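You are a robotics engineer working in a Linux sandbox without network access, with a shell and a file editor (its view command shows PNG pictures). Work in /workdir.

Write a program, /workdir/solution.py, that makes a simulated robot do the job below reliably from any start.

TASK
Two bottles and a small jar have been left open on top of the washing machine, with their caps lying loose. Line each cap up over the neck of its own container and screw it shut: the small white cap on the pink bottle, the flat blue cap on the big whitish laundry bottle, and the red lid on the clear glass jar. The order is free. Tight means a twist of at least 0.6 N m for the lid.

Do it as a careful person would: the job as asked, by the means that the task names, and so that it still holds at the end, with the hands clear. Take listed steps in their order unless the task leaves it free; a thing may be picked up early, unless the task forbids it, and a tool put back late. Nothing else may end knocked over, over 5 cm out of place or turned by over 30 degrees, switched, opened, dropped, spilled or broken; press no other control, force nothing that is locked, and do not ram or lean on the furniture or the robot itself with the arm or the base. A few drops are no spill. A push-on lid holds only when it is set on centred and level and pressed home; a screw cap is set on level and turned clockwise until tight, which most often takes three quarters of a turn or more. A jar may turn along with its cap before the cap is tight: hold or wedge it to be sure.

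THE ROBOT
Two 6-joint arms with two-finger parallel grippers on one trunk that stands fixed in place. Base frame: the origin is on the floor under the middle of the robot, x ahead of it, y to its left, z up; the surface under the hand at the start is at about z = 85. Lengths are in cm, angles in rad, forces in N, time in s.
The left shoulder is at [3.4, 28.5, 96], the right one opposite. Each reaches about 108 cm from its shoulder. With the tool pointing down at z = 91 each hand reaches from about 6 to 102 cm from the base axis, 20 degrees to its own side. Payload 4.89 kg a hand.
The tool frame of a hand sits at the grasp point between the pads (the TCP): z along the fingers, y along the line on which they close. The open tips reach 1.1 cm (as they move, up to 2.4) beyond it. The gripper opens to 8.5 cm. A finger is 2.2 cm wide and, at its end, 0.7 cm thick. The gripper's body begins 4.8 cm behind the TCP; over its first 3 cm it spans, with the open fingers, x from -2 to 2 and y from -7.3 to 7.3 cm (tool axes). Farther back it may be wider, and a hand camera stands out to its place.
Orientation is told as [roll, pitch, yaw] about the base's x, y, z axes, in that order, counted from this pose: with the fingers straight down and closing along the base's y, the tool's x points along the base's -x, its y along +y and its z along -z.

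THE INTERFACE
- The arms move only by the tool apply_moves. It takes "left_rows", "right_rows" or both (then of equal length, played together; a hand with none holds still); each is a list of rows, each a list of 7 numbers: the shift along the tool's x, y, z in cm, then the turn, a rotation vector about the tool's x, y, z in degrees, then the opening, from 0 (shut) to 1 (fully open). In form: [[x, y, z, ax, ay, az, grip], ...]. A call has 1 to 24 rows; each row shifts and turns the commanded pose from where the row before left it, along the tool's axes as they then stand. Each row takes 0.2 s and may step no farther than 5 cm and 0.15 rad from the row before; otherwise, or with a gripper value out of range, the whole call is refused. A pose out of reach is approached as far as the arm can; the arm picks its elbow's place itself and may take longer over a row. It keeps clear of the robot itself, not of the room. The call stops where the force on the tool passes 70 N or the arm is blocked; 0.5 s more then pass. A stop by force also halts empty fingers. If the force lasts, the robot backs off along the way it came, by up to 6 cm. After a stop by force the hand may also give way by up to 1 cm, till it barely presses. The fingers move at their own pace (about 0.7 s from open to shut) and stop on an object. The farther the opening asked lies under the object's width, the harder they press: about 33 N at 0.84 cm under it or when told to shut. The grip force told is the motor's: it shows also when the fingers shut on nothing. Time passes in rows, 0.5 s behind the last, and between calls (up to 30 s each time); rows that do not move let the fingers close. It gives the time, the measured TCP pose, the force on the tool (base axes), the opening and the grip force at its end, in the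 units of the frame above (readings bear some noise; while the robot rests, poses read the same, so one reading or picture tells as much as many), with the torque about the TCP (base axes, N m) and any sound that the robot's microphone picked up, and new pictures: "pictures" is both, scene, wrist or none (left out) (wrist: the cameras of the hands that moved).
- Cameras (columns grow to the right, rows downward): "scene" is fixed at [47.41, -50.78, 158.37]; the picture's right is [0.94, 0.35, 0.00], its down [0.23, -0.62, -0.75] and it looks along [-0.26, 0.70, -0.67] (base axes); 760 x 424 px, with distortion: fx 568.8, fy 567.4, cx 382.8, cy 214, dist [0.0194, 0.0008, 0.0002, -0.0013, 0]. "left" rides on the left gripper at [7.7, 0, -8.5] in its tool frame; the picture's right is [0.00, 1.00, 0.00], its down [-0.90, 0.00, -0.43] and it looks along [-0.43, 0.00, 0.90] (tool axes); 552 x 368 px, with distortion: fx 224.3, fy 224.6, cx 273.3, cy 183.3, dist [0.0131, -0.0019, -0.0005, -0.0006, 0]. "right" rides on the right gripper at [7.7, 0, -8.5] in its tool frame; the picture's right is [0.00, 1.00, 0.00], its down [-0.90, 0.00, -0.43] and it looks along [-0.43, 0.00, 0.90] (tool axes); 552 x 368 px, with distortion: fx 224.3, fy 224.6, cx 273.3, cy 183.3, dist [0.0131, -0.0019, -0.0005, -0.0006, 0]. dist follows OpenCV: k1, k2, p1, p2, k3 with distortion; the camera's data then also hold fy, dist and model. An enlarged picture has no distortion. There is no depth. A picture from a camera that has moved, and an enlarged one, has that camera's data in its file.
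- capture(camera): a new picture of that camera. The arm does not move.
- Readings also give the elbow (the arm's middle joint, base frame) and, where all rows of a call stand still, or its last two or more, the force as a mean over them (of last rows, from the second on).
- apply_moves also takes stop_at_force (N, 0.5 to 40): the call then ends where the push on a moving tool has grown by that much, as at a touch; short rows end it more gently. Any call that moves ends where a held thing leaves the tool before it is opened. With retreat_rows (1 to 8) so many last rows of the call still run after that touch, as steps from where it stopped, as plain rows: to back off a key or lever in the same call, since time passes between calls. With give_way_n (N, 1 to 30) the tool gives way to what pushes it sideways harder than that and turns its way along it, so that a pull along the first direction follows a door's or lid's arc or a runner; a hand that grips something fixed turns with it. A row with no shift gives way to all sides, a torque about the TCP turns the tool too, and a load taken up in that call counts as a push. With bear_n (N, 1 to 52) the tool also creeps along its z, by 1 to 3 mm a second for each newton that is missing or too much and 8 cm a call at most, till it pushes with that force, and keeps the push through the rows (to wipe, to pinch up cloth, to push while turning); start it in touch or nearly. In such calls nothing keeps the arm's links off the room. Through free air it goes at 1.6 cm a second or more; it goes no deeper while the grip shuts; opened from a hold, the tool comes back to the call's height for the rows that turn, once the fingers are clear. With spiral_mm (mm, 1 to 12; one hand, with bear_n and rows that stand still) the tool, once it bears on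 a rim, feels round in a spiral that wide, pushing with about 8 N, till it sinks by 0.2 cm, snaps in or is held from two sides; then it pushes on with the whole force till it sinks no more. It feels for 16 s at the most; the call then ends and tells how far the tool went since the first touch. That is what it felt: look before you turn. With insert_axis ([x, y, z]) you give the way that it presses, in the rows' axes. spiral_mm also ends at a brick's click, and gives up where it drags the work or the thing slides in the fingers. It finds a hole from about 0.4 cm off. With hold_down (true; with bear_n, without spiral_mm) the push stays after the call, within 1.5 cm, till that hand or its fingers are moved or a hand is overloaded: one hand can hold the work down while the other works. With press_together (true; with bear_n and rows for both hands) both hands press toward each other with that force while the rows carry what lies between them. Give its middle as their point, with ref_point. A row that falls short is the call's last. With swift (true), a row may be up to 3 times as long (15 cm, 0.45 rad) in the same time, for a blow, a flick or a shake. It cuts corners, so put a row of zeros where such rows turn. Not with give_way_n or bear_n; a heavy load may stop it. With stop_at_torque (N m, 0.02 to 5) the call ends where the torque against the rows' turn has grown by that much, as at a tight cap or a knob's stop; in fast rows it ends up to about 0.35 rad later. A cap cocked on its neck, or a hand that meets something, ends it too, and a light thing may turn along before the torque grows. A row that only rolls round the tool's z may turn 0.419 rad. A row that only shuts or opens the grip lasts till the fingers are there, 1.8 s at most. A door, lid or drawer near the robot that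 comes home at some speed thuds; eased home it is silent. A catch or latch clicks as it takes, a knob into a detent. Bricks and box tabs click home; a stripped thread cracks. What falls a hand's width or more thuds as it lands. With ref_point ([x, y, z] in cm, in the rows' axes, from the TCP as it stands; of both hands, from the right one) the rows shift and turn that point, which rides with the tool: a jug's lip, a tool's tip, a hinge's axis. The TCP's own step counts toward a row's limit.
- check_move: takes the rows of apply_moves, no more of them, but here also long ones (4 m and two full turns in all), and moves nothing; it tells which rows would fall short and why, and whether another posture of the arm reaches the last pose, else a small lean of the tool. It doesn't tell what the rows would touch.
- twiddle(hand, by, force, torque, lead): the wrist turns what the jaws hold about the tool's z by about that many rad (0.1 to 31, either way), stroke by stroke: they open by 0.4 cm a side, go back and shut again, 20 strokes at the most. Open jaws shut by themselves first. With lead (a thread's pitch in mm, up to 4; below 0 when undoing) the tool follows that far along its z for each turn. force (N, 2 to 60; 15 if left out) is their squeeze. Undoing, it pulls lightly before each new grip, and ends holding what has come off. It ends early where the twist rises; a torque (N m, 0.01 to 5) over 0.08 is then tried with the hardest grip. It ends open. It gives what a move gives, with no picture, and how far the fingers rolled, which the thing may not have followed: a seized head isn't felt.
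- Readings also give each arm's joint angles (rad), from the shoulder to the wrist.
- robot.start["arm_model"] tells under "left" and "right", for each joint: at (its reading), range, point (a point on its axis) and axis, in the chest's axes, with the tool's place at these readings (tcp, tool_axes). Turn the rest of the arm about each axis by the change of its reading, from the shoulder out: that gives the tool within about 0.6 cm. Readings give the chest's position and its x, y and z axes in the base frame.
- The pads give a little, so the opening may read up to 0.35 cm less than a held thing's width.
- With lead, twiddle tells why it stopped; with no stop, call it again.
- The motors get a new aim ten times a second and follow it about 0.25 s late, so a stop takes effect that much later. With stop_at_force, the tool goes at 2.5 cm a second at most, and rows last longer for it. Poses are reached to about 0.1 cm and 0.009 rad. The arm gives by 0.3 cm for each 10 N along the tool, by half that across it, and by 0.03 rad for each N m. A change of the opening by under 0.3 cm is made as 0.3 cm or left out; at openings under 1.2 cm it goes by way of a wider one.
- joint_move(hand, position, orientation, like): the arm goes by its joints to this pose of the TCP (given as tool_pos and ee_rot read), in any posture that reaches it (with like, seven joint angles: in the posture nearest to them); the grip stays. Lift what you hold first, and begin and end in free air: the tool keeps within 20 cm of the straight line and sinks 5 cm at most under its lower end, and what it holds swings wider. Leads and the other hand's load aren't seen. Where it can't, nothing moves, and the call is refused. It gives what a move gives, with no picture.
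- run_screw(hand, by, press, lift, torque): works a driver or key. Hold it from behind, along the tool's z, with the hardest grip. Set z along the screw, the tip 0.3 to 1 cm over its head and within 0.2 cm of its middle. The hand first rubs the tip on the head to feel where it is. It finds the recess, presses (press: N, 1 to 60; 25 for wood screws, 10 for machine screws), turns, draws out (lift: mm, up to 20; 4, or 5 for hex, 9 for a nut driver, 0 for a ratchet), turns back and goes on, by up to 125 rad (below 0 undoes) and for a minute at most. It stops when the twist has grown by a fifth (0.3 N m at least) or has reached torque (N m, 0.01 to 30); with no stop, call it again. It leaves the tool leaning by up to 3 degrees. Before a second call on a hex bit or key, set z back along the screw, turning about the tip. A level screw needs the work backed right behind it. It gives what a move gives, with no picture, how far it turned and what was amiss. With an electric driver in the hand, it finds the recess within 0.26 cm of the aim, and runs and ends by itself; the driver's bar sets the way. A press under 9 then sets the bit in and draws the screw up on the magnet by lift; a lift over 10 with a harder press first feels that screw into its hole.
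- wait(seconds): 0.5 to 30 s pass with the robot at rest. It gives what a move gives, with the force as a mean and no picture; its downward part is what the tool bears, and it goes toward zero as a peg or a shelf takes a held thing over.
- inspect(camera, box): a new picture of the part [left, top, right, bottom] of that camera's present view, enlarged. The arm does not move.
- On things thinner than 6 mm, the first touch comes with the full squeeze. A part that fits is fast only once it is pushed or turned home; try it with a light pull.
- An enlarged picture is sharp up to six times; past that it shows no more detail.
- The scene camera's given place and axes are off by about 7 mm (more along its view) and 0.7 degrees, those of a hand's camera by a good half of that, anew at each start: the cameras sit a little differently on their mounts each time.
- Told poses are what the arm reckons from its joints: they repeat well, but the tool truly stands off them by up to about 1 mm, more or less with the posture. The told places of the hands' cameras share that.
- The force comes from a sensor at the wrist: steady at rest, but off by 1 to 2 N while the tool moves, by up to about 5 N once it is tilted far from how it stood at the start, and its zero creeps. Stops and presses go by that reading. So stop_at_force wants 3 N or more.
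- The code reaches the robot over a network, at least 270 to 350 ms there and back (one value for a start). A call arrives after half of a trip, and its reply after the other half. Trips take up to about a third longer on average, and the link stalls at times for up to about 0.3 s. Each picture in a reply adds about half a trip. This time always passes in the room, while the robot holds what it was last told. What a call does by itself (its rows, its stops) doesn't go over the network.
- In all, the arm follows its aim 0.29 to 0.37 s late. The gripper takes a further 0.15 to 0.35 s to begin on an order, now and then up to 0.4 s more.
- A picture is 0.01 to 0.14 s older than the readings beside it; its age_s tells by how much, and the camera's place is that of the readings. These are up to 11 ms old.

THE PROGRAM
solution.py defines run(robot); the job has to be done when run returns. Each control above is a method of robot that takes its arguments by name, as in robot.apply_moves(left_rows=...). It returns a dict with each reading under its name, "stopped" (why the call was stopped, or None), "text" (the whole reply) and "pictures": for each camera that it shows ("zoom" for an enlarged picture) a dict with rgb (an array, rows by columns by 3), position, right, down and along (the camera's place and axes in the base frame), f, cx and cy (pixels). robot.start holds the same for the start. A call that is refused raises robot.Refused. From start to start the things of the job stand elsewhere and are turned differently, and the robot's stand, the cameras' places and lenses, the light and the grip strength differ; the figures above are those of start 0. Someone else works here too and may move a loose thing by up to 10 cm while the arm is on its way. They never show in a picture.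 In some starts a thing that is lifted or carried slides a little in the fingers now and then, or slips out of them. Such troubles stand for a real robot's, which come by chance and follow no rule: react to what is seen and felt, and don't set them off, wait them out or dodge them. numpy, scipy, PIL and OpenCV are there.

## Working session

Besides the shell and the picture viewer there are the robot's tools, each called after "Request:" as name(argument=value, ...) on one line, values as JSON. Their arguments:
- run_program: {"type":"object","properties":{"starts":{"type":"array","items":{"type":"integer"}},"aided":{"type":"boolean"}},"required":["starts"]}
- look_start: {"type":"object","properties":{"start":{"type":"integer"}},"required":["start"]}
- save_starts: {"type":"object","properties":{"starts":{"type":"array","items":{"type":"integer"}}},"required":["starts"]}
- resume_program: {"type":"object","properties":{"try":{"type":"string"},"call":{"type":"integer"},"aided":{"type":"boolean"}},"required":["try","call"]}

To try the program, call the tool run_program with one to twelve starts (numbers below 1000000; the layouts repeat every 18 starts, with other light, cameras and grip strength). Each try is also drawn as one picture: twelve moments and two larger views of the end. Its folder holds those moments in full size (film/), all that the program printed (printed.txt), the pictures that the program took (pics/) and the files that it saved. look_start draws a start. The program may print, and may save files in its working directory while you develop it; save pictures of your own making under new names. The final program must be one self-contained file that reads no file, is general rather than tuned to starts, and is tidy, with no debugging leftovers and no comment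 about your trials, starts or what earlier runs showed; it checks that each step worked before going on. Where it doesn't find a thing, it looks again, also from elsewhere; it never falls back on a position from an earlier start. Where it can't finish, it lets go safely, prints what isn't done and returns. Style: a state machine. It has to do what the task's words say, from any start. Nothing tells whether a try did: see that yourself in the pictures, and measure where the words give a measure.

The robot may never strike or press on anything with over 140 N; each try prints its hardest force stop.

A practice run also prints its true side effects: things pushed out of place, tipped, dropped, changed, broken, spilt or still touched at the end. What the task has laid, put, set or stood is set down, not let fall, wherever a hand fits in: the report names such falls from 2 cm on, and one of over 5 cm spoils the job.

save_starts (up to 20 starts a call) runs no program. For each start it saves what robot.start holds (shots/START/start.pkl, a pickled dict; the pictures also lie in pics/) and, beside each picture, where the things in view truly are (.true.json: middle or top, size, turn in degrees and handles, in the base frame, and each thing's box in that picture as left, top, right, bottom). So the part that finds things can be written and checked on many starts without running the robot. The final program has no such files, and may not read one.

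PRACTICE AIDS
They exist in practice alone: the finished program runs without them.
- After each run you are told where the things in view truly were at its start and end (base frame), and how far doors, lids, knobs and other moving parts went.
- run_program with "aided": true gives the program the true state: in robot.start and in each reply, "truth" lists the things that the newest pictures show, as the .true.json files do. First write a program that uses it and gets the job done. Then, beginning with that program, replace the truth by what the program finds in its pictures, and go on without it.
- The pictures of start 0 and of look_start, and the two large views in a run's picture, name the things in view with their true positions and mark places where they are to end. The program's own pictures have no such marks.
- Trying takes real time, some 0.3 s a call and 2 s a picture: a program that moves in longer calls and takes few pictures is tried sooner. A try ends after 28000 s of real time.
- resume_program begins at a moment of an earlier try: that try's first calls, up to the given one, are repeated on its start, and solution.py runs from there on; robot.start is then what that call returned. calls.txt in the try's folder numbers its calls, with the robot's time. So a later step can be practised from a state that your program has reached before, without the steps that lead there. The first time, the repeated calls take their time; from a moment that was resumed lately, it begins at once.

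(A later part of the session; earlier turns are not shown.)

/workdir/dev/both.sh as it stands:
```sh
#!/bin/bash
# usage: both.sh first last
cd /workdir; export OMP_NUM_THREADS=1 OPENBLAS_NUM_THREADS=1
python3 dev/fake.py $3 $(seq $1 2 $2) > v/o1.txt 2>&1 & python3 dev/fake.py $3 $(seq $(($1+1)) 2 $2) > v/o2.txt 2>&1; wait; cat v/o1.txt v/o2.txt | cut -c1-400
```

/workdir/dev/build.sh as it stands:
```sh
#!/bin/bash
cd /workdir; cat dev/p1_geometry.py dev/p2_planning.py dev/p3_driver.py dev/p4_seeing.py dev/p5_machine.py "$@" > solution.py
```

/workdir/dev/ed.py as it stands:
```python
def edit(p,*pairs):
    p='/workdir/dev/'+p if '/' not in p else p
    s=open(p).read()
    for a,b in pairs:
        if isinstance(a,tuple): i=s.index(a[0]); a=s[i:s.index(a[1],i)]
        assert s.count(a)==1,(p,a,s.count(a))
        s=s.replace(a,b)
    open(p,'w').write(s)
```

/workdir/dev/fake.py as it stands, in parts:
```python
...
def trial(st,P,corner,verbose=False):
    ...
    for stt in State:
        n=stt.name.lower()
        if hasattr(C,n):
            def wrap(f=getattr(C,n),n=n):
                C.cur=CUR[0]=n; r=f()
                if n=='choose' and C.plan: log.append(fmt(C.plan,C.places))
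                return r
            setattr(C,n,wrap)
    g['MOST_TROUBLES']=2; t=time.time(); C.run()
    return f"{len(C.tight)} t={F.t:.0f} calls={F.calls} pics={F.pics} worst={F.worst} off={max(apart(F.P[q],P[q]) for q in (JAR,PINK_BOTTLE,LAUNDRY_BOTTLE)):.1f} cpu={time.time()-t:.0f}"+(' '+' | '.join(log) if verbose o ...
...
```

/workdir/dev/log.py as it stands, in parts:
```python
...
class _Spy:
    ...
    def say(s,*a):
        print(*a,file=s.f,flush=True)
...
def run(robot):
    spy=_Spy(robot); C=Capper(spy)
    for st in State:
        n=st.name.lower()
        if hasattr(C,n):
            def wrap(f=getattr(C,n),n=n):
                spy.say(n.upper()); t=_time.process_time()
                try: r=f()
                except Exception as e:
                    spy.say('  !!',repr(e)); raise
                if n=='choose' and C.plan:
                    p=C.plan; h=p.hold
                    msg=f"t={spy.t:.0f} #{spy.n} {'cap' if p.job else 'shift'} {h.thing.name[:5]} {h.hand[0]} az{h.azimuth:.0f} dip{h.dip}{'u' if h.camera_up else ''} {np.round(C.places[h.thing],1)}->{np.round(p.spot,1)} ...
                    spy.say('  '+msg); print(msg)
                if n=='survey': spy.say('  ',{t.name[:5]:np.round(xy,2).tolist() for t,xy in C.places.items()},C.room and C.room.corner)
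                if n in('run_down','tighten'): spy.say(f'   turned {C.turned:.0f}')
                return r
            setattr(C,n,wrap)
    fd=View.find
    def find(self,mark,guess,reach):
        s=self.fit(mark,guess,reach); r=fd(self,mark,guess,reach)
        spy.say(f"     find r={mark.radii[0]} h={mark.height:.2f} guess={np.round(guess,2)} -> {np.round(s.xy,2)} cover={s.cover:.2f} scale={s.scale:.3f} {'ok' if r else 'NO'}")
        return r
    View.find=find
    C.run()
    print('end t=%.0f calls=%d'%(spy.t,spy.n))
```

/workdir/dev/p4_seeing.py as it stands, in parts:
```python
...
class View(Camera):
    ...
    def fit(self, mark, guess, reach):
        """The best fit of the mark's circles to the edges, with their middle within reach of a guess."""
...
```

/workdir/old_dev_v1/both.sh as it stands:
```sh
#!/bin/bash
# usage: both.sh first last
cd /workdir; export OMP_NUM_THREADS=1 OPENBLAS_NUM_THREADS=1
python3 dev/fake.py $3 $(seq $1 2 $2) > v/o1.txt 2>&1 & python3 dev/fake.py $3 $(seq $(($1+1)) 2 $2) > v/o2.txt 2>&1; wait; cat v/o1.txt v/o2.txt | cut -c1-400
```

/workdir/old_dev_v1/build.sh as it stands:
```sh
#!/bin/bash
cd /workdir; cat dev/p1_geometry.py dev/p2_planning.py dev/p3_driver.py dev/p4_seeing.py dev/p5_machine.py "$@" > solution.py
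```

```bash
cd /workdir; rm v/routes/*; sed -i "s/g\['MOST_TROUBLES'\]=2/g['MOST_TROUBLES']=4/" dev/fake.py; time timeout 570 dev/both.sh 0 17 | cut -c1-250; ls v/routes
```

```text
0 3 t=425 calls=173 pics=84 worst=(1.15, 'set_on') off=0.1 cpu=34 cal5365445 n=5
2 3 t=561 calls=225 pics=111 worst=(1.05, 'tighten') off=0.1 cpu=31 cal5346555 n=8
4 3 t=477 calls=196 pics=88 worst=(-0.3, 'survey') off=0.1 cpu=24 cal4356543 n=5
6 3 t=408 calls=176 pics=71 worst=(1.15, 'set_on') off=0.0 cpu=18 cal5365433 n=3
8 3 t=630 calls=255 pics=120 worst=(1.15, 'set_on') off=0.0 cpu=48 cal4545535 n=9
10 3 t=450 calls=188 pics=87 worst=(0.78, 'set_on') off=0.1 cpu=16 cal4355534 n=5
12 3 t=347 calls=139 pics=67 worst=(1.15, 'set_on') off=0.0 cpu=22 cal5334546 n=3
14 3 t=463 calls=189 pics=88 worst=(1.14, 'tighten') off=0.1 cpu=22 cal4344654 n=5
16 3 t=451 calls=181 pics=83 worst=(1.15, 'set_on') off=0.1 cpu=18 cal4355546 n=5
1 3 t=437 calls=176 pics=86 worst=(1.15, 'set_on') off=0.1 cpu=23 cal4354546 n=5
3 3 t=521 calls=210 pics=96 worst=(-1.11, 'survey') off=0.1 cpu=30 cal5345535 n=7
5 3 t=408 calls=168 pics=71 worst=(1.11, 'tighten') off=0.1 cpu=12 cal3365545 n=3
let_go: there is no free way for the left hand
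7 3 t=529 calls=216 pics=96 worst=(1.12, 'tighten') off=0.1 cpu=59 cal5345535 n=7
9 3 t=396 calls=161 pics=79 worst=(1.15, 'set_on') off=0.0 cpu=23 cal4345436 n=4
11 3 t=366 calls=155 pics=69 worst=(1.15, 'set_on') off=0.1 cpu=23 cal3355436 n=3
13 3 t=384 calls=167 pics=67 worst=(1.15, 'set_on') off=0.1 cpu=30 cal3465436 n=3
15 3 t=354 calls=149 pics=68 worst=(1.15, 'set_on') off=0.1 cpu=20 cal4355546 n=3
17 3 t=397 calls=167 pics=69 worst=(1.15, 'set_on') off=0.1 cpu=18 cal4355436 n=3
0_hold_711_True.pkl
0_let_go_702_True.pkl
0_let_go_718_True.pkl
11_hold_857_True.pkl
13_hold_886_True.pkl
13_let_go_891_True.pkl
7_let_go_770_False.pkl
real	3m58.831s
user	7m11.505s
sys	0m17.535s
```

```bash
cd /workdir; dev/build.sh dev/log.py; python3 -c "import ast;ast.parse(open('solution.py').read())"; wc -l solution.py
```

```text
1712 solution.py
```

Request:
run_program(starts=[0,1,2,3,4,5], aided=true)

```text
start 0: the program crashed; ended at 107 s after 80 calls; force stops 0; side effects: detergent is still touched; picture: runs/015_start0/film.png
truly, at the start (base frame, cm): polish remover bottle middle [50.0, 19.9, 92.4], turned -157.0 degrees; laundry liquid bottle middle [52.6, -1.9, 94.9], turned -78.0 degrees; blend jar middle [47.3, 8.6, 88.0], turned -21.0 degrees; fabric rinse bottle middle [67.4, 30.8, 141.2], turned -91.0 degrees; wash powder box middle [67.9, 12.9, 140.5], turned -89.0 degrees; wash powder box middle [67.9, -5.6, 140.5], turned -89.0 degrees; fabric rinse bottle middle [67.3, 41.6, 141.2], turned -91.0 degrees; lid middle [29.7, -10.0, 85.6], turned -90.0 degrees; lid middle [30.7, 3.0, 85.8], turned -90.0 degrees; lid middle [30.7, 18.0, 85.8], turned -90.0 degrees; hand towel middle [61.5, 58.3, 115.2], its own corners [[51.1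, 57.0, 103.3], [72.0, 56.3, 104.3], [70.9, 60.2, 103.7], [50.6, 58.9, 104.8]], 8% lying open
truly, at the end (base frame, cm): polish remover bottle middle [50.0, 19.9, 92.4], turned -157.0 degrees; laundry liquid bottle middle [50.8, 0.5, 94.9], turned -82.0 degrees; blend jar middle [47.3, 8.6, 88.0], turned -21.0 degrees; lid middle [30.7, 18.0, 85.8], turned -90.0 degrees; washing machine program dial middle [24.6, 12.5, 77.6], turned to 0.0 degrees (shut 0.0, open 315.0); lid middle [30.7, 3.0, 85.8], turned -90.0 degrees; washing machine soap drawer middle [33.7, 30.5, 77.0], slid to 0.0 (shut 0.0, open 20.0); dosing cup middle [70.0, -8.0, 88.0], turned -90.0 degrees; lid middle [29.7, -10.0, 85.6], turned -90.0 degrees; washing machine plug middle [83.8, -12.0, 97.0], turned -90.0 degrees; washing machine cord middle [82.7, -10.9, 86.7]
truly, parts that move: washing machine program dial turns from 0 (shut) to 315 (open) degrees: 0 at the start, 0 to 0 on the way, 0 at the end; washing machine soap drawer slides from 0 (shut) to 200 (open) mm: 0 at the start, 0 to 0 on the way, 0 at the end
t=62 #62 cap laund l az-128 dip20 [52.5 -2. ]->[51.   0.6] [195, -135] cpu=2
Traceback (most recent call last):
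  File "solution.py", line 1711, in run
    C.run()
    ~~~~~^^
  File "solution.py", line 1265, in run
    state = getattr(self, state.name.lower())()
  File "solution.py", line 1694, in wrap
    try: r=f()
           ~^^
  File "solution.py", line 1513, in fetch
    if self.hover_over(hand, cap, liked=np.mean(self.plan.stroke)):
       ~~~~~~~~~~~~~~~^^^^^^^^^^^^^^^^^^^^^^^^^^^^^^^^^^^^^^^^^^^^
  File "solution.py", line 1375, in hover_over
    sighting = view.find(cap.mark, self.places[cap], 1.5, tinted=False)
TypeError: run.<locals>.find() got an unexpected keyword argument 'tinted'

start 1: the program crashed; ended at 83 s after 74 calls; force stops 0; side effects: detergent is still touched; picture: runs/015_start1/film.png
truly, at the start (base frame, cm): polish remover bottle middle [64.0, 22.5, 92.4], turned 71.0 degrees; laundry liquid bottle middle [49.1, -5.4, 94.9], turned 18.0 degrees; blend jar middle [63.2, 9.5, 88.0], turned 126.0 degrees; hand towel middle [61.5, 58.3, 115.2], its own corners [[51.1, 57.0, 103.3], [72.0, 56.3, 104.3], [70.9, 60.2, 103.7], [50.6, 58.9, 104.8]], 8% lying open; wash powder box middle [67.9, 12.9, 140.5], turned -89.0 degrees; wash powder box middle [67.9, -5.6, 140.5], turned -89.0 degrees; stain soak bottle middle [66.7, -22.8, 139.7], turned -82.0 degrees; lid middle [38.0, 20.9, 85.8], turned -90.0 degrees; lid middle [37.0, -7.1, 85.6], turned -90.0 degrees; lid middle [38.0, 5.9, 85.8], turned -90.0 degrees
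truly, at the end (base frame, cm): polish remover bottle middle [64.0, 22.5, 92.4], turned 71.0 degrees; laundry liquid bottle middle [49.2, -5.4, 94.9], turned 18.0 degrees; blend jar middle [63.2, 9.5, 88.0], turned 126.0 degrees; lid middle [38.0, 20.9, 85.8], turned -90.0 degrees; lid middle [38.0, 5.9, 85.8], turned -90.0 degrees; lid middle [37.0, -7.1, 85.6], turned -90.0 degrees; washing machine soap drawer middle [33.7, 30.5, 77.0], slid to 0.0 (shut 0.0, open 20.0); washing machine program dial middle [24.6, 12.5, 77.6], turned to 0.0 degrees (shut 0.0, open 315.0); dosing cup middle [70.0, -8.0, 88.0], turned -90.0 degrees; washing machine plug middle [83.8, -12.0, 97.0], turned -90.0 degrees; washing machine cord middle [82.7, -10.9, 86.7]
truly, parts that move: washing machine program dial turns from 0 (shut) to 315 (open) degrees: 0 at the start, 0 to 0 on the way, 0 at the end; washing machine soap drawer slides from 0 (shut) to 200 (open) mm: 0 at the start, 0 to 0 on the way, 0 at the end
t=60 #64 cap laund r az0 dip20 [49.1 -5.3]->[49.1 -5.3] [128, -202] cpu=3
Traceback (most recent call last):
  File "solution.py", line 1711, in run
    C.run()
    ~~~~~^^
  File "solution.py", line 1265, in run
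    state = getattr(self, state.name.lower())()
  File "solution.py", line 1694, in wrap
    try: r=f()
           ~^^
  File "solution.py", line 1513, in fetch
    if self.hover_over(hand, cap, liked=np.mean(self.plan.stroke)):
       ~~~~~~~~~~~~~~~^^^^^^^^^^^^^^^^^^^^^^^^^^^^^^^^^^^^^^^^^^^^
  File "solution.py", line 1375, in hover_over
    sighting = view.find(cap.mark, self.places[cap], 1.5, tinted=False)
TypeError: run.<locals>.find() got an unexpected keyword argument 'tinted'

start 2: the program crashed; ended at 97 s after 83 calls; force stops 0; side effects: detergent is still touched; picture: runs/015_start2/film.png
truly, at the start (base frame, cm): polish remover bottle middle [61.5, 22.8, 92.4], turned -166.0 degrees; laundry liquid bottle middle [55.5, 0.1, 94.9], turned 180.0 degrees; blend jar middle [61.9, 10.0, 88.0], turned -165.0 degrees; fabric rinse bottle middle [67.4, 30.8, 141.2], turned -91.0 degrees; wash powder box middle [67.9, 12.9, 140.5], turned -89.0 degrees; fabric rinse bottle middle [67.3, 41.6, 141.2], turned -91.0 degrees; stain soak bottle middle [66.7, -22.8, 139.7], turned -82.0 degrees; wash powder box middle [67.9, -5.6, 140.5], turned -89.0 degrees; lid middle [47.3, -10.0, 85.6], turned -90.0 degrees; hand towel middle [61.5, 58.3, 115.2], its own corners [[51.1, 57.0, 103.3], [72.0, 56.3, 104.3], [70.9, 60.2, 103.7], [50.6, 58.9, 104.8]], 8% lying open; stain soak bottle middle [66.9, -32.8, 139.7], turned -85.0 degrees; fabric rinse bottle middle [67.5, 52.5, 141.2], turned -92.0 degrees; lid middle [48.3, 18.0, 85.8], turned -90.0 degrees; lid middle [48.3, 3.0, 85.8], turned -90.0 degrees; dosing cup middle [70.0, -8.0, 88.0], turned -90.0 degrees; stain soak bottle middle [66.5, -43.6, 139.7], turned -79.0 degrees
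truly, at the end (base frame, cm): polish remover bottle middle [61.5, 22.8, 92.4], turned -166.0 degrees; laundry liquid bottle middle [53.4, -2.0, 94.9], turned 178.0 degrees; blend jar middle [61.9, 10.0, 88.0], turned -165.0 degrees; lid middle [48.3, 18.0, 85.8], turned -90.0 degrees; lid middle [48.3, 3.0, 85.8], turned -90.0 degrees; lid middle [47.3, -10.0, 85.6], turned -90.0 degrees; dosing cup middle [70.0, -8.0, 88.0], turned -90.0 degrees; washing machine soap drawer middle [33.7, 30.5, 77.0], slid to 0.0 (shut 0.0, open 20.0); washing machine program dial middle [24.6, 12.5, 77.6], turned to 0.0 degrees (shut 0.0, open 315.0); washing machine plug middle [83.8, -12.0, 97.0], turned -90.0 degrees; washing machine cord middle [82.7, -10.9, 86.7]
truly, parts that move: washing machine program dial turns from 0 (shut) to 315 (open) degrees: 0 at the start, 0 to 0 on the way, 0 at the end; washing machine soap drawer slides from 0 (shut) to 200 (open) mm: 0 at the start, 0 to 0 on the way, 0 at the end
t=66 #69 cap laund r az-8 dip30 [55.5 -0. ]->[53.2 -2. ] [135, -195] cpu=1
Traceback (most recent call last):
  File "solution.py", line 1711, in run
    C.run()
    ~~~~~^^
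  File "solution.py", line 1265, in run
    state = getattr(self, state.name.lower())()
  File "solution.py", line 1694, in wrap
    try: r=f()
           ~^^
  File "solution.py", line 1513, in fetch
    if self.hover_over(hand, cap, liked=np.mean(self.plan.stroke)):
       ~~~~~~~~~~~~~~~^^^^^^^^^^^^^^^^^^^^^^^^^^^^^^^^^^^^^^^^^^^^
  File "solution.py", line 1375, in hover_over
    sighting = view.find(cap.mark, self.places[cap], 1.5, tinted=False)
TypeError: run.<locals>.find() got an unexpected keyword argument 'tinted'

start 3: the program crashed; ended at 86 s after 74 calls; force stops 0; side effects: detergent is still touched; picture: runs/015_start3/film.png
truly, at the start (base frame, cm): polish remover bottle middle [50.1, 18.6, 92.4], turned -158.0 degrees; laundry liquid bottle middle [60.7, 4.7, 94.9], turned 177.0 degrees; blend jar middle [59.1, 16.8, 88.0], turned -70.0 degrees; hand towel middle [61.5, 53.3, 115.2], its own corners [[51.1, 52.0, 103.3], [72.0, 51.3, 104.3], [70.9, 55.2, 103.7], [50.6, 53.9, 104.8]], 8% lying open; wash powder box middle [67.9, -10.6, 140.5], turned -89.0 degrees; stain soak bottle middle [66.7, -27.8, 139.7], turned -82.0 degrees; lid middle [37.0, -11.2, 85.6], turned -90.0 degrees; wash powder box middle [67.9, 7.9, 140.5], turned -89.0 degrees; lid middle [38.0, 1.8, 85.8], turned -90.0 degrees; lid middle [38.0, 16.8, 85.8], turned -90.0 degrees; dosing cup middle [70.0, -13.0, 88.0], turned -90.0 degrees; washing machine plug middle [83.8, -17.0, 97.0], turned -90.0 degrees
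truly, at the end (base frame, cm): polish remover bottle middle [50.1, 18.6, 92.4], turned -158.0 degrees; laundry liquid bottle middle [50.5, 8.6, 94.9], turned 180.0 degrees; blend jar middle [59.1, 16.8, 88.0], turned -70.0 degrees; lid middle [38.0, 16.8, 85.8], turned -90.0 degrees; lid middle [38.0, 1.8, 85.8], turned -90.0 degrees; washing machine soap drawer middle [33.7, 25.6, 77.0], slid to 0.0 (shut 0.0, open 20.0); dosing cup middle [70.0, -13.0, 88.0], turned -90.0 degrees; washing machine plug middle [83.8, -17.0, 97.0], turned -90.0 degrees; washing machine cord middle [82.7, -15.9, 86.7]
truly, parts that move: washing machine program dial turns from 0 (shut) to 315 (open) degrees: 0 at the start, 0 to 0 on the way, 0 at the end; washing machine soap drawer slides from 0 (shut) to 200 (open) mm: 0 at the start, 0 to 0 on the way, 0 at the end
t=55 #60 cap laund r az45 dip20 [60.9  4.7]->[50.6  8.5] [142, -188] cpu=1
Traceback (most recent call last):
  File "solution.py", line 1711, in run
    C.run()
    ~~~~~^^
  File "solution.py", line 1265, in run
    state = getattr(self, state.name.lower())()
  File "solution.py", line 1694, in wrap
    try: r=f()
           ~^^
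  File "solution.py", line 1513, in fetch
    if self.hover_over(hand, cap, liked=np.mean(self.plan.stroke)):
       ~~~~~~~~~~~~~~~^^^^^^^^^^^^^^^^^^^^^^^^^^^^^^^^^^^^^^^^^^^^
  File "solution.py", line 1375, in hover_over
    sighting = view.find(cap.mark, self.places[cap], 1.5, tinted=False)
TypeError: run.<locals>.find() got an unexpected keyword argument 'tinted'

start 4: the program crashed; ended at 104 s after 84 calls; force stops 0; side effects: detergent is still touched; picture: runs/015_start4/film.png
truly, at the start (base frame, cm): polish remover bottle middle [46.4, 22.4, 92.4], turned 28.0 degrees; laundry liquid bottle middle [60.3, -1.9, 94.9], turned 68.0 degrees; blend jar middle [59.9, 13.9, 88.0], turned -147.0 degrees; hand towel middle [61.5, 53.3, 115.2], its own corners [[51.1, 52.0, 103.3], [72.0, 51.3, 104.3], [70.9, 55.2, 103.7], [50.6, 53.9, 104.8]], 8% lying open; wash powder box middle [67.9, -10.6, 140.5], turned -89.0 degrees; stain soak bottle middle [66.7, -27.8, 139.7], turned -82.0 degrees; lid middle [46.3, -15.0, 85.6], turned -90.0 degrees; lid middle [47.3, -2.0, 85.8], turned -90.0 degrees; lid middle [47.3, 13.0, 85.8], turned -90.0 degrees
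truly, at the end (base frame, cm): polish remover bottle middle [46.4, 22.4, 92.4], turned 28.0 degrees; laundry liquid bottle middle [51.9, -9.0, 94.9], turned 67.0 degrees; blend jar middle [59.9, 13.9, 88.0], turned -147.0 degrees; lid middle [47.3, 13.0, 85.8], turned -90.0 degrees; lid middle [46.3, -15.0, 85.6], turned -90.0 degrees; lid middle [47.3, -2.0, 85.8], turned -90.0 degrees; dosing cup middle [70.0, -13.0, 88.0], turned -90.0 degrees; washing machine soap drawer middle [33.7, 25.6, 77.0], slid to 0.0 (shut 0.0, open 20.0); washing machine plug middle [83.8, -17.0, 97.0], turned -90.0 degrees; washing machine cord middle [82.7, -15.9, 86.7]
truly, parts that move: washing machine program dial turns from 0 (shut) to 315 (open) degrees: 0 at the start, 0 to 0 on the way, 0 at the end; washing machine soap drawer slides from 0 (shut) to 200 (open) mm: 0 at the start, 0 to 0 on the way, 0 at the end
t=60 #64 cap laund r az-8 dip20 [60.3 -1.9]->[51.9 -9. ] [128, -202] cpu=1
Traceback (most recent call last):
  File "solution.py", line 1711, in run
    C.run()
    ~~~~~^^
  File "solution.py", line 1265, in run
    state = getattr(self, state.name.lower())()
  File "solution.py", line 1694, in wrap
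    try: r=f()
           ~^^
  File "solution.py", line 1513, in fetch
    if self.hover_over(hand, cap, liked=np.mean(self.plan.stroke)):
       ~~~~~~~~~~~~~~~^^^^^^^^^^^^^^^^^^^^^^^^^^^^^^^^^^^^^^^^^^^^
  File "solution.py", line 1375, in hover_over
    sighting = view.find(cap.mark, self.places[cap], 1.5, tinted=False)
TypeError: run.<locals>.find() got an unexpected keyword argument 'tinted'

start 5: the program crashed; ended at 100 s after 82 calls; force stops 0; side effects: detergent is still touched; picture: runs/015_start5/film.png
truly, at the start (base frame, cm): polish remover bottle middle [63.1, 27.5, 92.4], turned -71.0 degrees; laundry liquid bottle middle [58.8, -5.0, 94.9], turned 111.0 degrees; blend jar middle [53.5, 8.1, 88.0], turned 92.0 degrees; fabric rinse bottle middle [67.4, 30.8, 141.2], turned -91.0 degrees; wash powder box middle [67.9, 12.9, 140.5], turned -89.0 degrees; wash powder box middle [67.9, -5.6, 140.5], turned -89.0 degrees; stain soak bottle middle [66.7, -22.8, 139.7], turned -82.0 degrees; lid middle [44.1, -10.0, 85.6], turned -90.0 degrees; stain soak bottle middle [66.9, -32.8, 139.7], turned -85.0 degrees; lid middle [45.1, 3.0, 85.8], turned -90.0 degrees; hand towel middle [61.5, 58.3, 115.2], its own corners [[51.1, 57.0, 103.3], [72.0, 56.3, 104.3], [70.9, 60.2, 103.7], [50.6, 58.9, 104.8]], 8% lying open; lid middle [45.1, 18.0, 85.8], turned -90.0 degrees
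truly, at the end (base frame, cm): polish remover bottle middle [63.1, 27.5, 92.4], turned -71.0 degrees; laundry liquid bottle middle [51.3, -2.3, 94.9], turned 111.0 degrees; blend jar middle [53.5, 8.1, 88.0], turned 92.0 degrees; lid middle [45.1, 18.0, 85.8], turned -90.0 degrees; lid middle [45.1, 3.0, 85.8], turned -90.0 degrees; lid middle [44.1, -10.0, 85.6], turned -90.0 degrees; dosing cup middle [70.0, -8.0, 88.0], turned -90.0 degrees; washing machine soap drawer middle [33.7, 30.6, 77.0], slid to 0.0 (shut 0.0, open 20.0); washing machine program dial middle [24.6, 12.5, 77.6], turned to 0.0 degrees (shut 0.0, open 315.0); washing machine plug middle [83.8, -12.0, 97.0], turned -90.0 degrees; washing machine cord middle [82.7, -10.9, 86.7]; tumble dryer water tank middle [30.8, -30.2, 76.8], slid to 0.0 (shut 0.0, open 20.0)
truly, parts that move: tumble dryer water tank slides from 0 (shut) to 200 (open) mm: 0 at the start, 0 to 0 on the way, 0 at the end; washing machine program dial turns from 0 (shut) to 315 (open) degrees: 0 at the start, 0 to 0 on the way, 0 at the end; washing machine soap drawer slides from 0 (shut) to 200 (open) mm: 0 at the start, 0 to 0 on the way, 0 at the end
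t=60 #64 cap laund r az0 dip20 [58.7 -5. ]->[51.2 -2.3] [135, -195] cpu=1
Traceback (most recent call last):
  File "solution.py", line 1711, in run
    C.run()
    ~~~~~^^
  File "solution.py", line 1265, in run
    state = getattr(self, state.name.lower())()
  File "solution.py", line 1694, in wrap
    try: r=f()
           ~^^
  File "solution.py", line 1513, in fetch
    if self.hover_over(hand, cap, liked=np.mean(self.plan.stroke)):
       ~~~~~~~~~~~~~~~^^^^^^^^^^^^^^^^^^^^^^^^^^^^^^^^^^^^^^^^^^^^
  File "solution.py", line 1375, in hover_over
    sighting = view.find(cap.mark, self.places[cap], 1.5, tinted=False)
TypeError: run.<locals>.find() got an unexpected keyword argument 'tinted'
```

```bash
cd /workdir; python3 - <<'E'
exec(open('dev/ed.py').read())
edit('log.py',
('''    def find(self,mark,guess,reach):
        s=self.fit(mark,guess,reach); r=fd(self,mark,guess,reach)''','''    def find(self,mark,guess,reach,tinted=True):
        s=self.fit(mark,guess,reach); r=fd(self,mark,guess,reach,tinted)'''),
('''    C.run()
''','''    try: C.run()
    except Exception as e:
        import traceback; spy.say(traceback.format_exc()); print('CRASH',repr(e))
'''),
('''spy.say('  '+msg); print(msg)''','''spy.say('  '+msg)'''),
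('''C.room and C.room.corner)''','''C.room and C.room.corner,{h:np.round(e*[1,1,1,57,57,57],2).tolist() for h,e in C.eyes.errors.items()})'''),
('''if n in('run_down','tighten'): spy.say(f'   turned {C.turned:.0f}')''','''if n in('run_down','tighten'): spy.say(f'   turned {C.turned[C.plan.job]:.0f}')'''),
('''    print('end t=%.0f calls=%d'%(spy.t,spy.n))''','''    print('end t=%.0f calls=%d'%(spy.t,spy.n),[round(float(x)) for x in C.turned.values()])'''))
E
dev/build.sh dev/log.py; for s in 0 1 2 3 4 5; do grep -B1 "^CHOOSE" runs/015_start$s/log.txt | head -1 | cut -c1-260; done
```

```text
   {'laund': [52.49, -1.96], 'pink ': [49.99, 19.82], 'jar': [47.22, 8.52], 'blue ': [30.66, 17.93], 'white': [30.63, 2.95], 'red l': [29.62, -10.01], 'dosin': [69.87, -8.12]} [ 25.75 -18.25]
   {'laund': [49.07, -5.25], 'pink ': [63.94, 22.77], 'jar': [63.11, 9.73], 'blue ': [37.88, 21.13], 'white': [37.89, 6.05], 'red l': [36.91, -6.95], 'dosin': [69.97, -7.76]} [ 25.75 -17.75]
   {'laund': [55.52, -0.03], 'pink ': [61.51, 22.7], 'jar': [61.9, 9.9], 'blue ': [48.32, 17.91], 'white': [48.28, 2.87], 'red l': [47.3, -10.12], 'dosin': [70.0, -8.14]} [ 26.   -18.25]
   {'laund': [60.9, 4.72], 'pink ': [50.21, 18.65], 'jar': [59.27, 16.85], 'blue ': [38.08, 16.82], 'white': [38.08, 1.78], 'red l': [37.1, -11.22], 'dosin': [70.31, -13.11]} [ 26.25 -23.  ]
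   {'laund': [60.29, -1.95], 'pink ': [46.46, 22.36], 'jar': [59.94, 13.82], 'blue ': [47.36, 12.93], 'white': [47.33, -2.06], 'red l': [46.32, -15.03], 'dosin': [70.16, -13.08]} [ 26. -23.]
   {'laund': [58.72, -5.0], 'pink ': [63.09, 27.5], 'jar': [53.48, 8.11], 'blue ': [45.11, 18.02], 'white': [45.07, 3.0], 'red l': [44.07, -9.98], 'dosin': [70.1, -8.0]} [ 26. -18.]
```

Request:
run_program(starts=[0,1,2,3], aided=true)

```text
start 0: the program ran to its end; ended at 587 s after 314 calls; force stops 0; side effects: none; picture: runs/016_start0/film.png
truly, at the start (base frame, cm): polish remover bottle middle [50.0, 19.9, 92.4], turned -157.0 degrees; laundry liquid bottle middle [52.6, -1.9, 94.9], turned -78.0 degrees; blend jar middle [47.3, 8.6, 88.0], turned -21.0 degrees; fabric rinse bottle middle [67.4, 30.8, 141.2], turned -91.0 degrees; wash powder box middle [67.9, 12.9, 140.5], turned -89.0 degrees; wash powder box middle [67.9, -5.6, 140.5], turned -89.0 degrees; fabric rinse bottle middle [67.3, 41.6, 141.2], turned -91.0 degrees; lid middle [29.7, -10.0, 85.6], turned -90.0 degrees; lid middle [30.7, 3.0, 85.8], turned -90.0 degrees; lid middle [30.7, 18.0, 85.8], turned -90.0 degrees; hand towel middle [61.5, 58.3, 115.2], its own corners [[51.1, 57.0, 103.3], [72.0, 56.3, 104.3], [70.9, 60.2, 103.7], [50.6, 58.9, 104.8]], 8% lying open
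truly, at the end (base frame, cm): polish remover bottle middle [50.0, 19.7, 92.4], turned -158.0 degrees; laundry liquid bottle middle [52.4, -2.2, 94.9], turned -83.0 degrees; blend jar middle [47.3, 8.5, 88.0], turned -21.0 degrees; fabric rinse bottle middle [67.4, 30.8, 141.2], turned -91.0 degrees; lid middle [50.0, 19.7, 99.3], turned 66.0 degrees; wash powder box middle [67.9, 12.9, 140.5], turned -89.0 degrees; fabric rinse bottle middle [67.3, 41.6, 141.2], turned -91.0 degrees; lid middle [52.4, -2.2, 104.4], turned 61.0 degrees; hand towel middle [61.5, 58.3, 115.2], its own corners [[51.1, 57.0, 103.3], [72.0, 56.3, 104.3], [70.9, 60.2, 103.7], [50.6, 58.9, 104.8]], 8% lying open; lid middle [47.3, 8.5, 90.7], turned 2.0 degrees; used towel middle [49.1, -49.1, 85.3], its own corners [[32.2, -34.7, 85.3], [34.6, -64.8, 85.4], [65.0, -63.0, 85.3], [62.5, -32.8, 85.4]], 100% lying open; wash powder box middle [67.9, -5.6, 140.5], turned -89.0 degrees
truly, parts that move: washing machine program dial turns from 0 (shut) to 315 (open) degrees: 0 at the start, 0 to 0 on the way, 0 at the end; washing machine soap drawer slides from 0 (shut) to 200 (open) mm: 0 at the start, 0 to 0 on the way, 0 at the end; washing machine door turns from 0 (shut) to 130 (open) degrees: 0 at the start, 0 to 0 on the way, 0 at the end; tumble dryer water tank slides from 0 (shut) to 200 (open) mm: 0 at the start, 0 to 0 on the way, 0 at the end
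end t=582 calls=314 [261, 276, 271]

start 1: the program ran to its end; ended at 632 s after 356 calls; force stops 0; side effects: none; picture: runs/016_start1/film.png
truly, at the start (base frame, cm): polish remover bottle middle [64.0, 22.5, 92.4], turned 71.0 degrees; laundry liquid bottle middle [49.1, -5.4, 94.9], turned 18.0 degrees; blend jar middle [63.2, 9.5, 88.0], turned 126.0 degrees; hand towel middle [61.5, 58.3, 115.2], its own corners [[51.1, 57.0, 103.3], [72.0, 56.3, 104.3], [70.9, 60.2, 103.7], [50.6, 58.9, 104.8]], 8% lying open; wash powder box middle [67.9, 12.9, 140.5], turned -89.0 degrees; wash powder box middle [67.9, -5.6, 140.5], turned -89.0 degrees; stain soak bottle middle [66.7, -22.8, 139.7], turned -82.0 degrees; lid middle [38.0, 20.9, 85.8], turned -90.0 degrees; lid middle [37.0, -7.1, 85.6], turned -90.0 degrees; lid middle [38.0, 5.9, 85.8], turned -90.0 degrees
truly, at the end (base frame, cm): polish remover bottle middle [63.5, 22.7, 92.4], turned 56.0 degrees; laundry liquid bottle middle [49.1, -5.3, 94.9], turned 14.0 degrees; blend jar middle [63.5, 9.7, 88.0], turned 121.0 degrees; lid middle [49.1, -5.3, 104.4], turned -5.0 degrees; wash powder box middle [67.9, 12.9, 140.5], turned -89.0 degrees; stain soak bottle middle [66.7, -22.8, 139.7], turned -82.0 degrees; lid middle [63.5, 22.7, 99.3], turned -138.0 degrees; hand towel middle [61.5, 58.3, 115.2], its own corners [[51.1, 57.0, 103.3], [72.0, 56.3, 104.3], [70.9, 60.2, 103.7], [50.6, 58.9, 104.8]], 8% lying open; used towel middle [49.1, -49.1, 85.3], its own corners [[32.2, -34.7, 85.3], [34.6, -64.8, 85.4], [65.0, -63.0, 85.3], [62.5, -32.8, 85.4]], 100% lying open; wash powder box middle [67.9, -5.6, 140.5], turned -89.0 degrees
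truly, parts that move: washing machine program dial turns from 0 (shut) to 315 (open) degrees: 0 at the start, 0 to 0 on the way, 0 at the end; washing machine soap drawer slides from 0 (shut) to 200 (open) mm: 0 at the start, 0 to 0 on the way, 0 at the end; tumble dryer water tank slides from 0 (shut) to 200 (open) mm: 0 at the start, 0 to 0 on the way, 0 at the end; tumble dryer program dial turns from 0 (shut) to 315 (open) degrees: 0 at the start, 0 to 0 on the way, 0 at the end
hold: the jar is not where it was
end t=628 calls=356 [274, 283, 273]

start 2: the program ran to its end; ended at 763 s after 424 calls; force stops 0; side effects: none; picture: runs/016_start2/film.png
truly, at the start (base frame, cm): polish remover bottle middle [61.5, 22.8, 92.4], turned -166.0 degrees; laundry liquid bottle middle [55.5, 0.1, 94.9], turned 180.0 degrees; blend jar middle [61.9, 10.0, 88.0], turned -165.0 degrees; fabric rinse bottle middle [67.4, 30.8, 141.2], turned -91.0 degrees; wash powder box middle [67.9, 12.9, 140.5], turned -89.0 degrees; fabric rinse bottle middle [67.3, 41.6, 141.2], turned -91.0 degrees; stain soak bottle middle [66.7, -22.8, 139.7], turned -82.0 degrees; wash powder box middle [67.9, -5.6, 140.5], turned -89.0 degrees; lid middle [47.3, -10.0, 85.6], turned -90.0 degrees; hand towel middle [61.5, 58.3, 115.2], its own corners [[51.1, 57.0, 103.3], [72.0, 56.3, 104.3], [70.9, 60.2, 103.7], [50.6, 58.9, 104.8]], 8% lying open; stain soak bottle middle [66.9, -32.8, 139.7], turned -85.0 degrees; fabric rinse bottle middle [67.5, 52.5, 141.2], turned -92.0 degrees; lid middle [48.3, 18.0, 85.8], turned -90.0 degrees; lid middle [48.3, 3.0, 85.8], turned -90.0 degrees; dosing cup middle [70.0, -8.0, 88.0], turned -90.0 degrees; stain soak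 bottle middle [66.5, -43.6, 139.7], turned -79.0 degrees
truly, at the end (base frame, cm): polish remover bottle middle [61.6, 22.8, 92.4], turned -174.0 degrees; laundry liquid bottle middle [55.5, 0.1, 94.9], turned 179.0 degrees; blend jar middle [62.1, 10.0, 88.0], turned -173.0 degrees; fabric rinse bottle middle [67.4, 30.8, 141.2], turned -91.0 degrees; wash powder box middle [67.9, 12.9, 140.5], turned -89.0 degrees; fabric rinse bottle middle [67.3, 41.6, 141.2], turned -91.0 degrees; stain soak bottle middle [66.9, -32.8, 139.7], turned -85.0 degrees; stain soak bottle middle [66.7, -22.8, 139.7], turned -82.0 degrees; lid middle [61.6, 22.8, 99.3], turned -137.0 degrees; stain soak bottle middle [66.5, -43.6, 139.7], turned -79.0 degrees; lid middle [55.5, 0.1, 104.4], turned -63.0 degrees; fabric rinse bottle middle [67.5, 52.5, 141.2], turned -92.0 degrees; hand towel middle [61.5, 58.3, 115.2], its own corners [[51.1, 57.0, 103.3], [72.0, 56.3, 104.3], [70.9, 60.2, 103.7], [50.6, 58.9, 104.8]], 8% lying open; used towel middle [49.1, -49.1, 85.3], its own corners [[32.2, -34.7, 85.3], [34.6, -64.8, 85.4], [65.0, -63.0, 85.3], [62.5, -32.8, 85.4]], 100% lying open; wash powder box middle [67.9, -5.6, 140.5], turned -89.0 degrees
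truly, parts that move: washing machine program dial turns from 0 (shut) to 315 (open) degrees: 0 at the start, 0 to 0 on the way, 0 at the end; washing machine soap drawer slides from 0 (shut) to 200 (open) mm: 0 at the start, 0 to 0 on the way, 0 at the end; tumble dryer water tank slides from 0 (shut) to 200 (open) mm: 0 at the start, 0 to 0 on the way, 0 at the end; washing machine door turns from 0 (shut) to 130 (open) degrees: 0 at the start, 0 to 0 on the way, 0 at the end
set_on: the right hand did not get to its place (it fell short)
hold: the left hand closed to 0.0 cm, not on the jar
end t=758 calls=424 [260, 281, 272]

start 3: the program ran to its end; ended at 657 s after 376 calls; force stops 0; side effects: none; picture: runs/016_start3/film.png
truly, at the start (base frame, cm): polish remover bottle middle [50.1, 18.6, 92.4], turned -158.0 degrees; laundry liquid bottle middle [60.7, 4.7, 94.9], turned 177.0 degrees; blend jar middle [59.1, 16.8, 88.0], turned -70.0 degrees; hand towel middle [61.5, 53.3, 115.2], its own corners [[51.1, 52.0, 103.3], [72.0, 51.3, 104.3], [70.9, 55.2, 103.7], [50.6, 53.9, 104.8]], 8% lying open; wash powder box middle [67.9, -10.6, 140.5], turned -89.0 degrees; stain soak bottle middle [66.7, -27.8, 139.7], turned -82.0 degrees; lid middle [37.0, -11.2, 85.6], turned -90.0 degrees; wash powder box middle [67.9, 7.9, 140.5], turned -89.0 degrees; lid middle [38.0, 1.8, 85.8], turned -90.0 degrees; lid middle [38.0, 16.8, 85.8], turned -90.0 degrees; dosing cup middle [70.0, -13.0, 88.0], turned -90.0 degrees; washing machine plug middle [83.8, -17.0, 97.0], turned -90.0 degrees
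truly, at the end (base frame, cm): polish remover bottle middle [49.7, 18.8, 92.4], turned -164.0 degrees; laundry liquid bottle middle [60.9, 4.8, 94.9], turned 180.0 degrees; blend jar middle [59.2, 16.8, 88.0], turned -71.0 degrees; lid middle [49.7, 18.8, 99.3], turned 18.0 degrees; stain soak bottle middle [66.7, -27.8, 139.7], turned -82.0 degrees; wash powder box middle [67.9, 7.9, 140.5], turned -89.0 degrees; hand towel middle [61.5, 53.3, 115.2], its own corners [[51.1, 52.0, 103.3], [72.0, 51.3, 104.3], [70.9, 55.2, 103.7], [50.6, 53.9, 104.8]], 8% lying open; lid middle [60.9, 4.8, 104.4], turned -30.0 degrees; wash powder box middle [67.9, -10.6, 140.5], turned -89.0 degrees; lid middle [59.2, 16.8, 90.7], turned -2.0 degrees
truly, parts that move: washing machine program dial turns from 0 (shut) to 315 (open) degrees: 0 at the start, 0 to 0 on the way, 0 at the end; washing machine soap drawer slides from 0 (shut) to 200 (open) mm: 0 at the start, 0 to 0 on the way, 0 at the end; tumble dryer water tank slides from 0 (shut) to 200 (open) mm: 0 at the start, 0 to 0 on the way, 0 at the end
hold: the jar is not where it was
end t=653 calls=376 [257, 273, 272]
```

```bash
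cd /workdir; for s in 1 2 3; do echo "== $s"; grep -B14 -A1 '!!' runs/016_start$s/log.txt | cut -c1-200; done
```

```text
== 1
  #210 t=374.9 r n=11  p=[50.28, 14.15, 97.65] yaw=26 F=[-1.0, -0.1, -0.1] T=[0.03, -0.18, -0.02] w=8.52
  #211 t=378.1 r n=11  p=[49.06, 12.19, 96.37] yaw=-35 F=[-1.8, -1.2, 1.3] T=[-0.03, -0.29, -0.22] w=8.52
     truth jar [45.0, 25.0, 88.0] yaw 129.0 tilt 0
  #212 t=379.6 r n=3  p=[52.72, 10.96, 90.67] yaw=-37 F=[-2.5, -1.3, 2.0] T=[-0.12, -0.36, -0.33] w=8.48
  #213 inspect {'camera': 'right', 'box': [214, 93, 334, 213]}
     find r=2.71 h=4.65 guess=[46.26 15.92] -> [46.06 15.92] cover=0.07 scale=1.003 NO
  #214 inspect {'camera': 'left', 'box': [243, 124, 305, 186]}
     find r=2.71 h=4.65 guess=[46.26 15.92] -> [44.77 15.92] cover=0.00 scale=1.001 NO
  #215 t=385.1 l n=17  p=[43.24, 16.09, 98.57] yaw=180 F=[0.3, -0.3, 0.1] T=[0.05, 0.03, -0.01] w=8.52
  #216 inspect {'camera': 'left', 'box': [218, 86, 329, 197]}
     find r=2.71 h=4.65 guess=[46.26 15.92] -> [47.22 14.87] cover=0.00 scale=1.004 NO
  #217 t=389.9 l n=17  p=[46.22, 16.07, 99.09] yaw=-60 F=[0.6, 0.2, -0.2] T=[-0.04, 0.06, -0.05] w=8.52
  #218 inspect {'camera': 'left', 'box': [215, 85, 325, 196]}
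     find r=2.71 h=4.65 guess=[46.26 15.92] -> [44.76 15.58] cover=0.02 scale=1.001 NO
  !! Mishap('the jar is not where it was')
RECOVER
== 2
  #174 inspect {'camera': 'right', 'box': [204, 143, 339, 278]}
     find r=1.55 h=1.55 guess=[41.31 14.88] -> [41.29 14.91] cover=0.80 scale=1.024 ok
  #175 t=285.2 r n=1  p=[41.29, 14.94, 90.64] yaw=-150 F=[0.3, 0.1, 0.2] T=[-0.02, 0.04, 0.01] w=5.24
  #176 t=287.6 r n=7 {'stop_at_force': 8} p=[41.3, 14.87, 87.61] yaw=-150 F=[0.3, -0.1, 0.4] T=[0.02, 0.04, 0.01] w=5.24
  #177 t=289.4 r n=1  p=[41.29, 14.86, 87.61] yaw=-150 F=[0.6, 0.0, 1.0] T=[0.0, 0.08, 0.01] w=3.15
  #178 t=291.1 r n=3  p=[41.26, 14.89, 90.57] yaw=-150 F=[0.1, 0.0, -0.5] T=[0.0, 0.02, 0.01] w=3.15
     truth white [41.4, 15.0, 88.7] yaw -91.0 tilt 0
SET_ON
  #179 t=293.4 r n=5  p=[36.82, 5.93, 98.26] yaw=-151 F=[0.7, 0.4, -0.3] T=[-0.06, 0.1, 0.0] w=3.15
     truth white [36.8, 5.9, 96.4] yaw -91.0 tilt 5
  #180 t=296.0 r n=8  p=[46.39, 25.46, 107.55] yaw=-177 F=[0.5, -0.1, -0.4] T=[0.02, 0.07, 0.0] w=3.15
     truth white [46.5, 25.5, 105.7] yaw -117.0 tilt 2
  #181 t=297.5 r n=2  p=[45.64, 27.16, 105.31] yaw=180 F=[5.1, -8.0, 15.5] T=[-0.2, 0.22, 0.11] w=3.15
     truth white [45.8, 27.2, 103.5] yaw -120.0 tilt 3
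  !! Trouble('the right hand did not get to its place (it fell short)')
RECOVER
--
  t=500 #287 cap jar l az-165 dip24u [39.1  9.9]->[39.1  9.9] [45, -15] cpu=2
HOLD
  #288 t=510.7 l n=12  p=[45.9, 10.72, 97.68] yaw=-43 F=[-0.6, 0.7, -0.2] T=[-0.1, -0.11, 0.07] w=8.51
  #289 t=513.8 l n=10  p=[46.38, 12.71, 95.03] yaw=1 F=[-1.5, 1.6, -1.6] T=[-0.16, 0.01, 0.28] w=8.51
     truth jar [40.2, 15.4, 88.0] yaw -165.0 tilt 0
  #290 t=515.2 l n=2  p=[46.93, 11.96, 90.74] yaw=15 F=[-1.3, 1.7, -1.2] T=[-0.11, 0.0, 0.28] w=8.51
  #291 inspect {'camera': 'left', 'box': [215, 93, 330, 208]}
     find r=2.71 h=4.65 guess=[39.11  9.88] -> [39.69 10.21] cover=0.09 scale=1.003 NO
  #292 inspect {'camera': 'right', 'box': [375, 147, 437, 209]}
     find r=2.71 h=4.65 guess=[39.11  9.88] -> [38.94  9.97] cover=0.63 scale=1.028 ok
  #293 t=517.7 l n=1  p=[46.84, 12.08, 90.73] yaw=15 F=[-0.9, 1.7, -1.2] T=[-0.12, 0.03, 0.28] w=8.51
  #294 t=522.2 l n=17 {'stop_at_force': 12} p=[39.73, 10.14, 87.43] yaw=16 F=[-0.4, 1.8, -0.8] T=[-0.1, 0.08, 0.26] w=8.51
     truth jar [34.1, 15.1, 88.0] yaw -170.0 tilt 0
  #295 t=524.5 l n=1  p=[39.76, 10.15, 87.48] yaw=16 F=[-0.7, 1.9, -1.5] T=[-0.14, 0.08, 0.29] w=0.0
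  !! Trouble('the left hand closed to 0.0 cm, not on the jar')
RECOVER
== 3
  #240 t=416.6 l n=7  p=[48.04, 22.5, 109.35] yaw=-55 F=[-0.2, -0.5, -0.1] T=[0.08, -0.03, 0.01] w=8.53
  #241 t=418.5 l n=5  p=[49.17, 19.74, 97.25] yaw=-53 F=[-0.6, 0.2, -0.2] T=[-0.02, -0.06, 0.03] w=8.53
  #242 t=422.2 l n=14  p=[49.23, 14.79, 90.75] yaw=30 F=[-1.6, 0.4, -0.3] T=[0.0, 0.03, 0.15] w=8.53
     truth jar [40.4, 5.2, 88.0] yaw -69.0 tilt 0
  #243 inspect {'camera': 'left', 'box': [209, 93, 332, 216]}
     find r=2.71 h=4.65 guess=[42.23 10.77] -> [41.19 12.29] cover=0.02 scale=1.009 NO
  #244 inspect {'camera': 'right', 'box': [362, 152, 424, 214]}
     find r=2.71 h=4.65 guess=[42.23 10.77] -> [40.94 10.1 ] cover=0.06 scale=1.004 NO
  #245 t=428.4 r n=21  p=[39.29, 10.77, 98.58] yaw=-180 F=[0.0, -1.0, 0.3] T=[0.16, 0.02, 0.02] w=8.53
  #246 inspect {'camera': 'right', 'box': [214, 84, 324, 195]}
     find r=2.71 h=4.65 guess=[42.23 10.77] -> [43.54  9.77] cover=0.21 scale=0.994 NO
  #247 t=431.6 r n=9  p=[41.67, 11.72, 105.43] yaw=120 F=[0.5, 0.4, -0.6] T=[-0.05, 0.08, -0.02] w=8.53
  #248 inspect {'camera': 'right', 'box': [231, 99, 311, 179]}
     find r=2.71 h=4.65 guess=[42.23 10.77] -> [42.15 10.12] cover=0.07 scale=0.987 NO
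  !! Mishap('the jar is not where it was')
RECOVER
```

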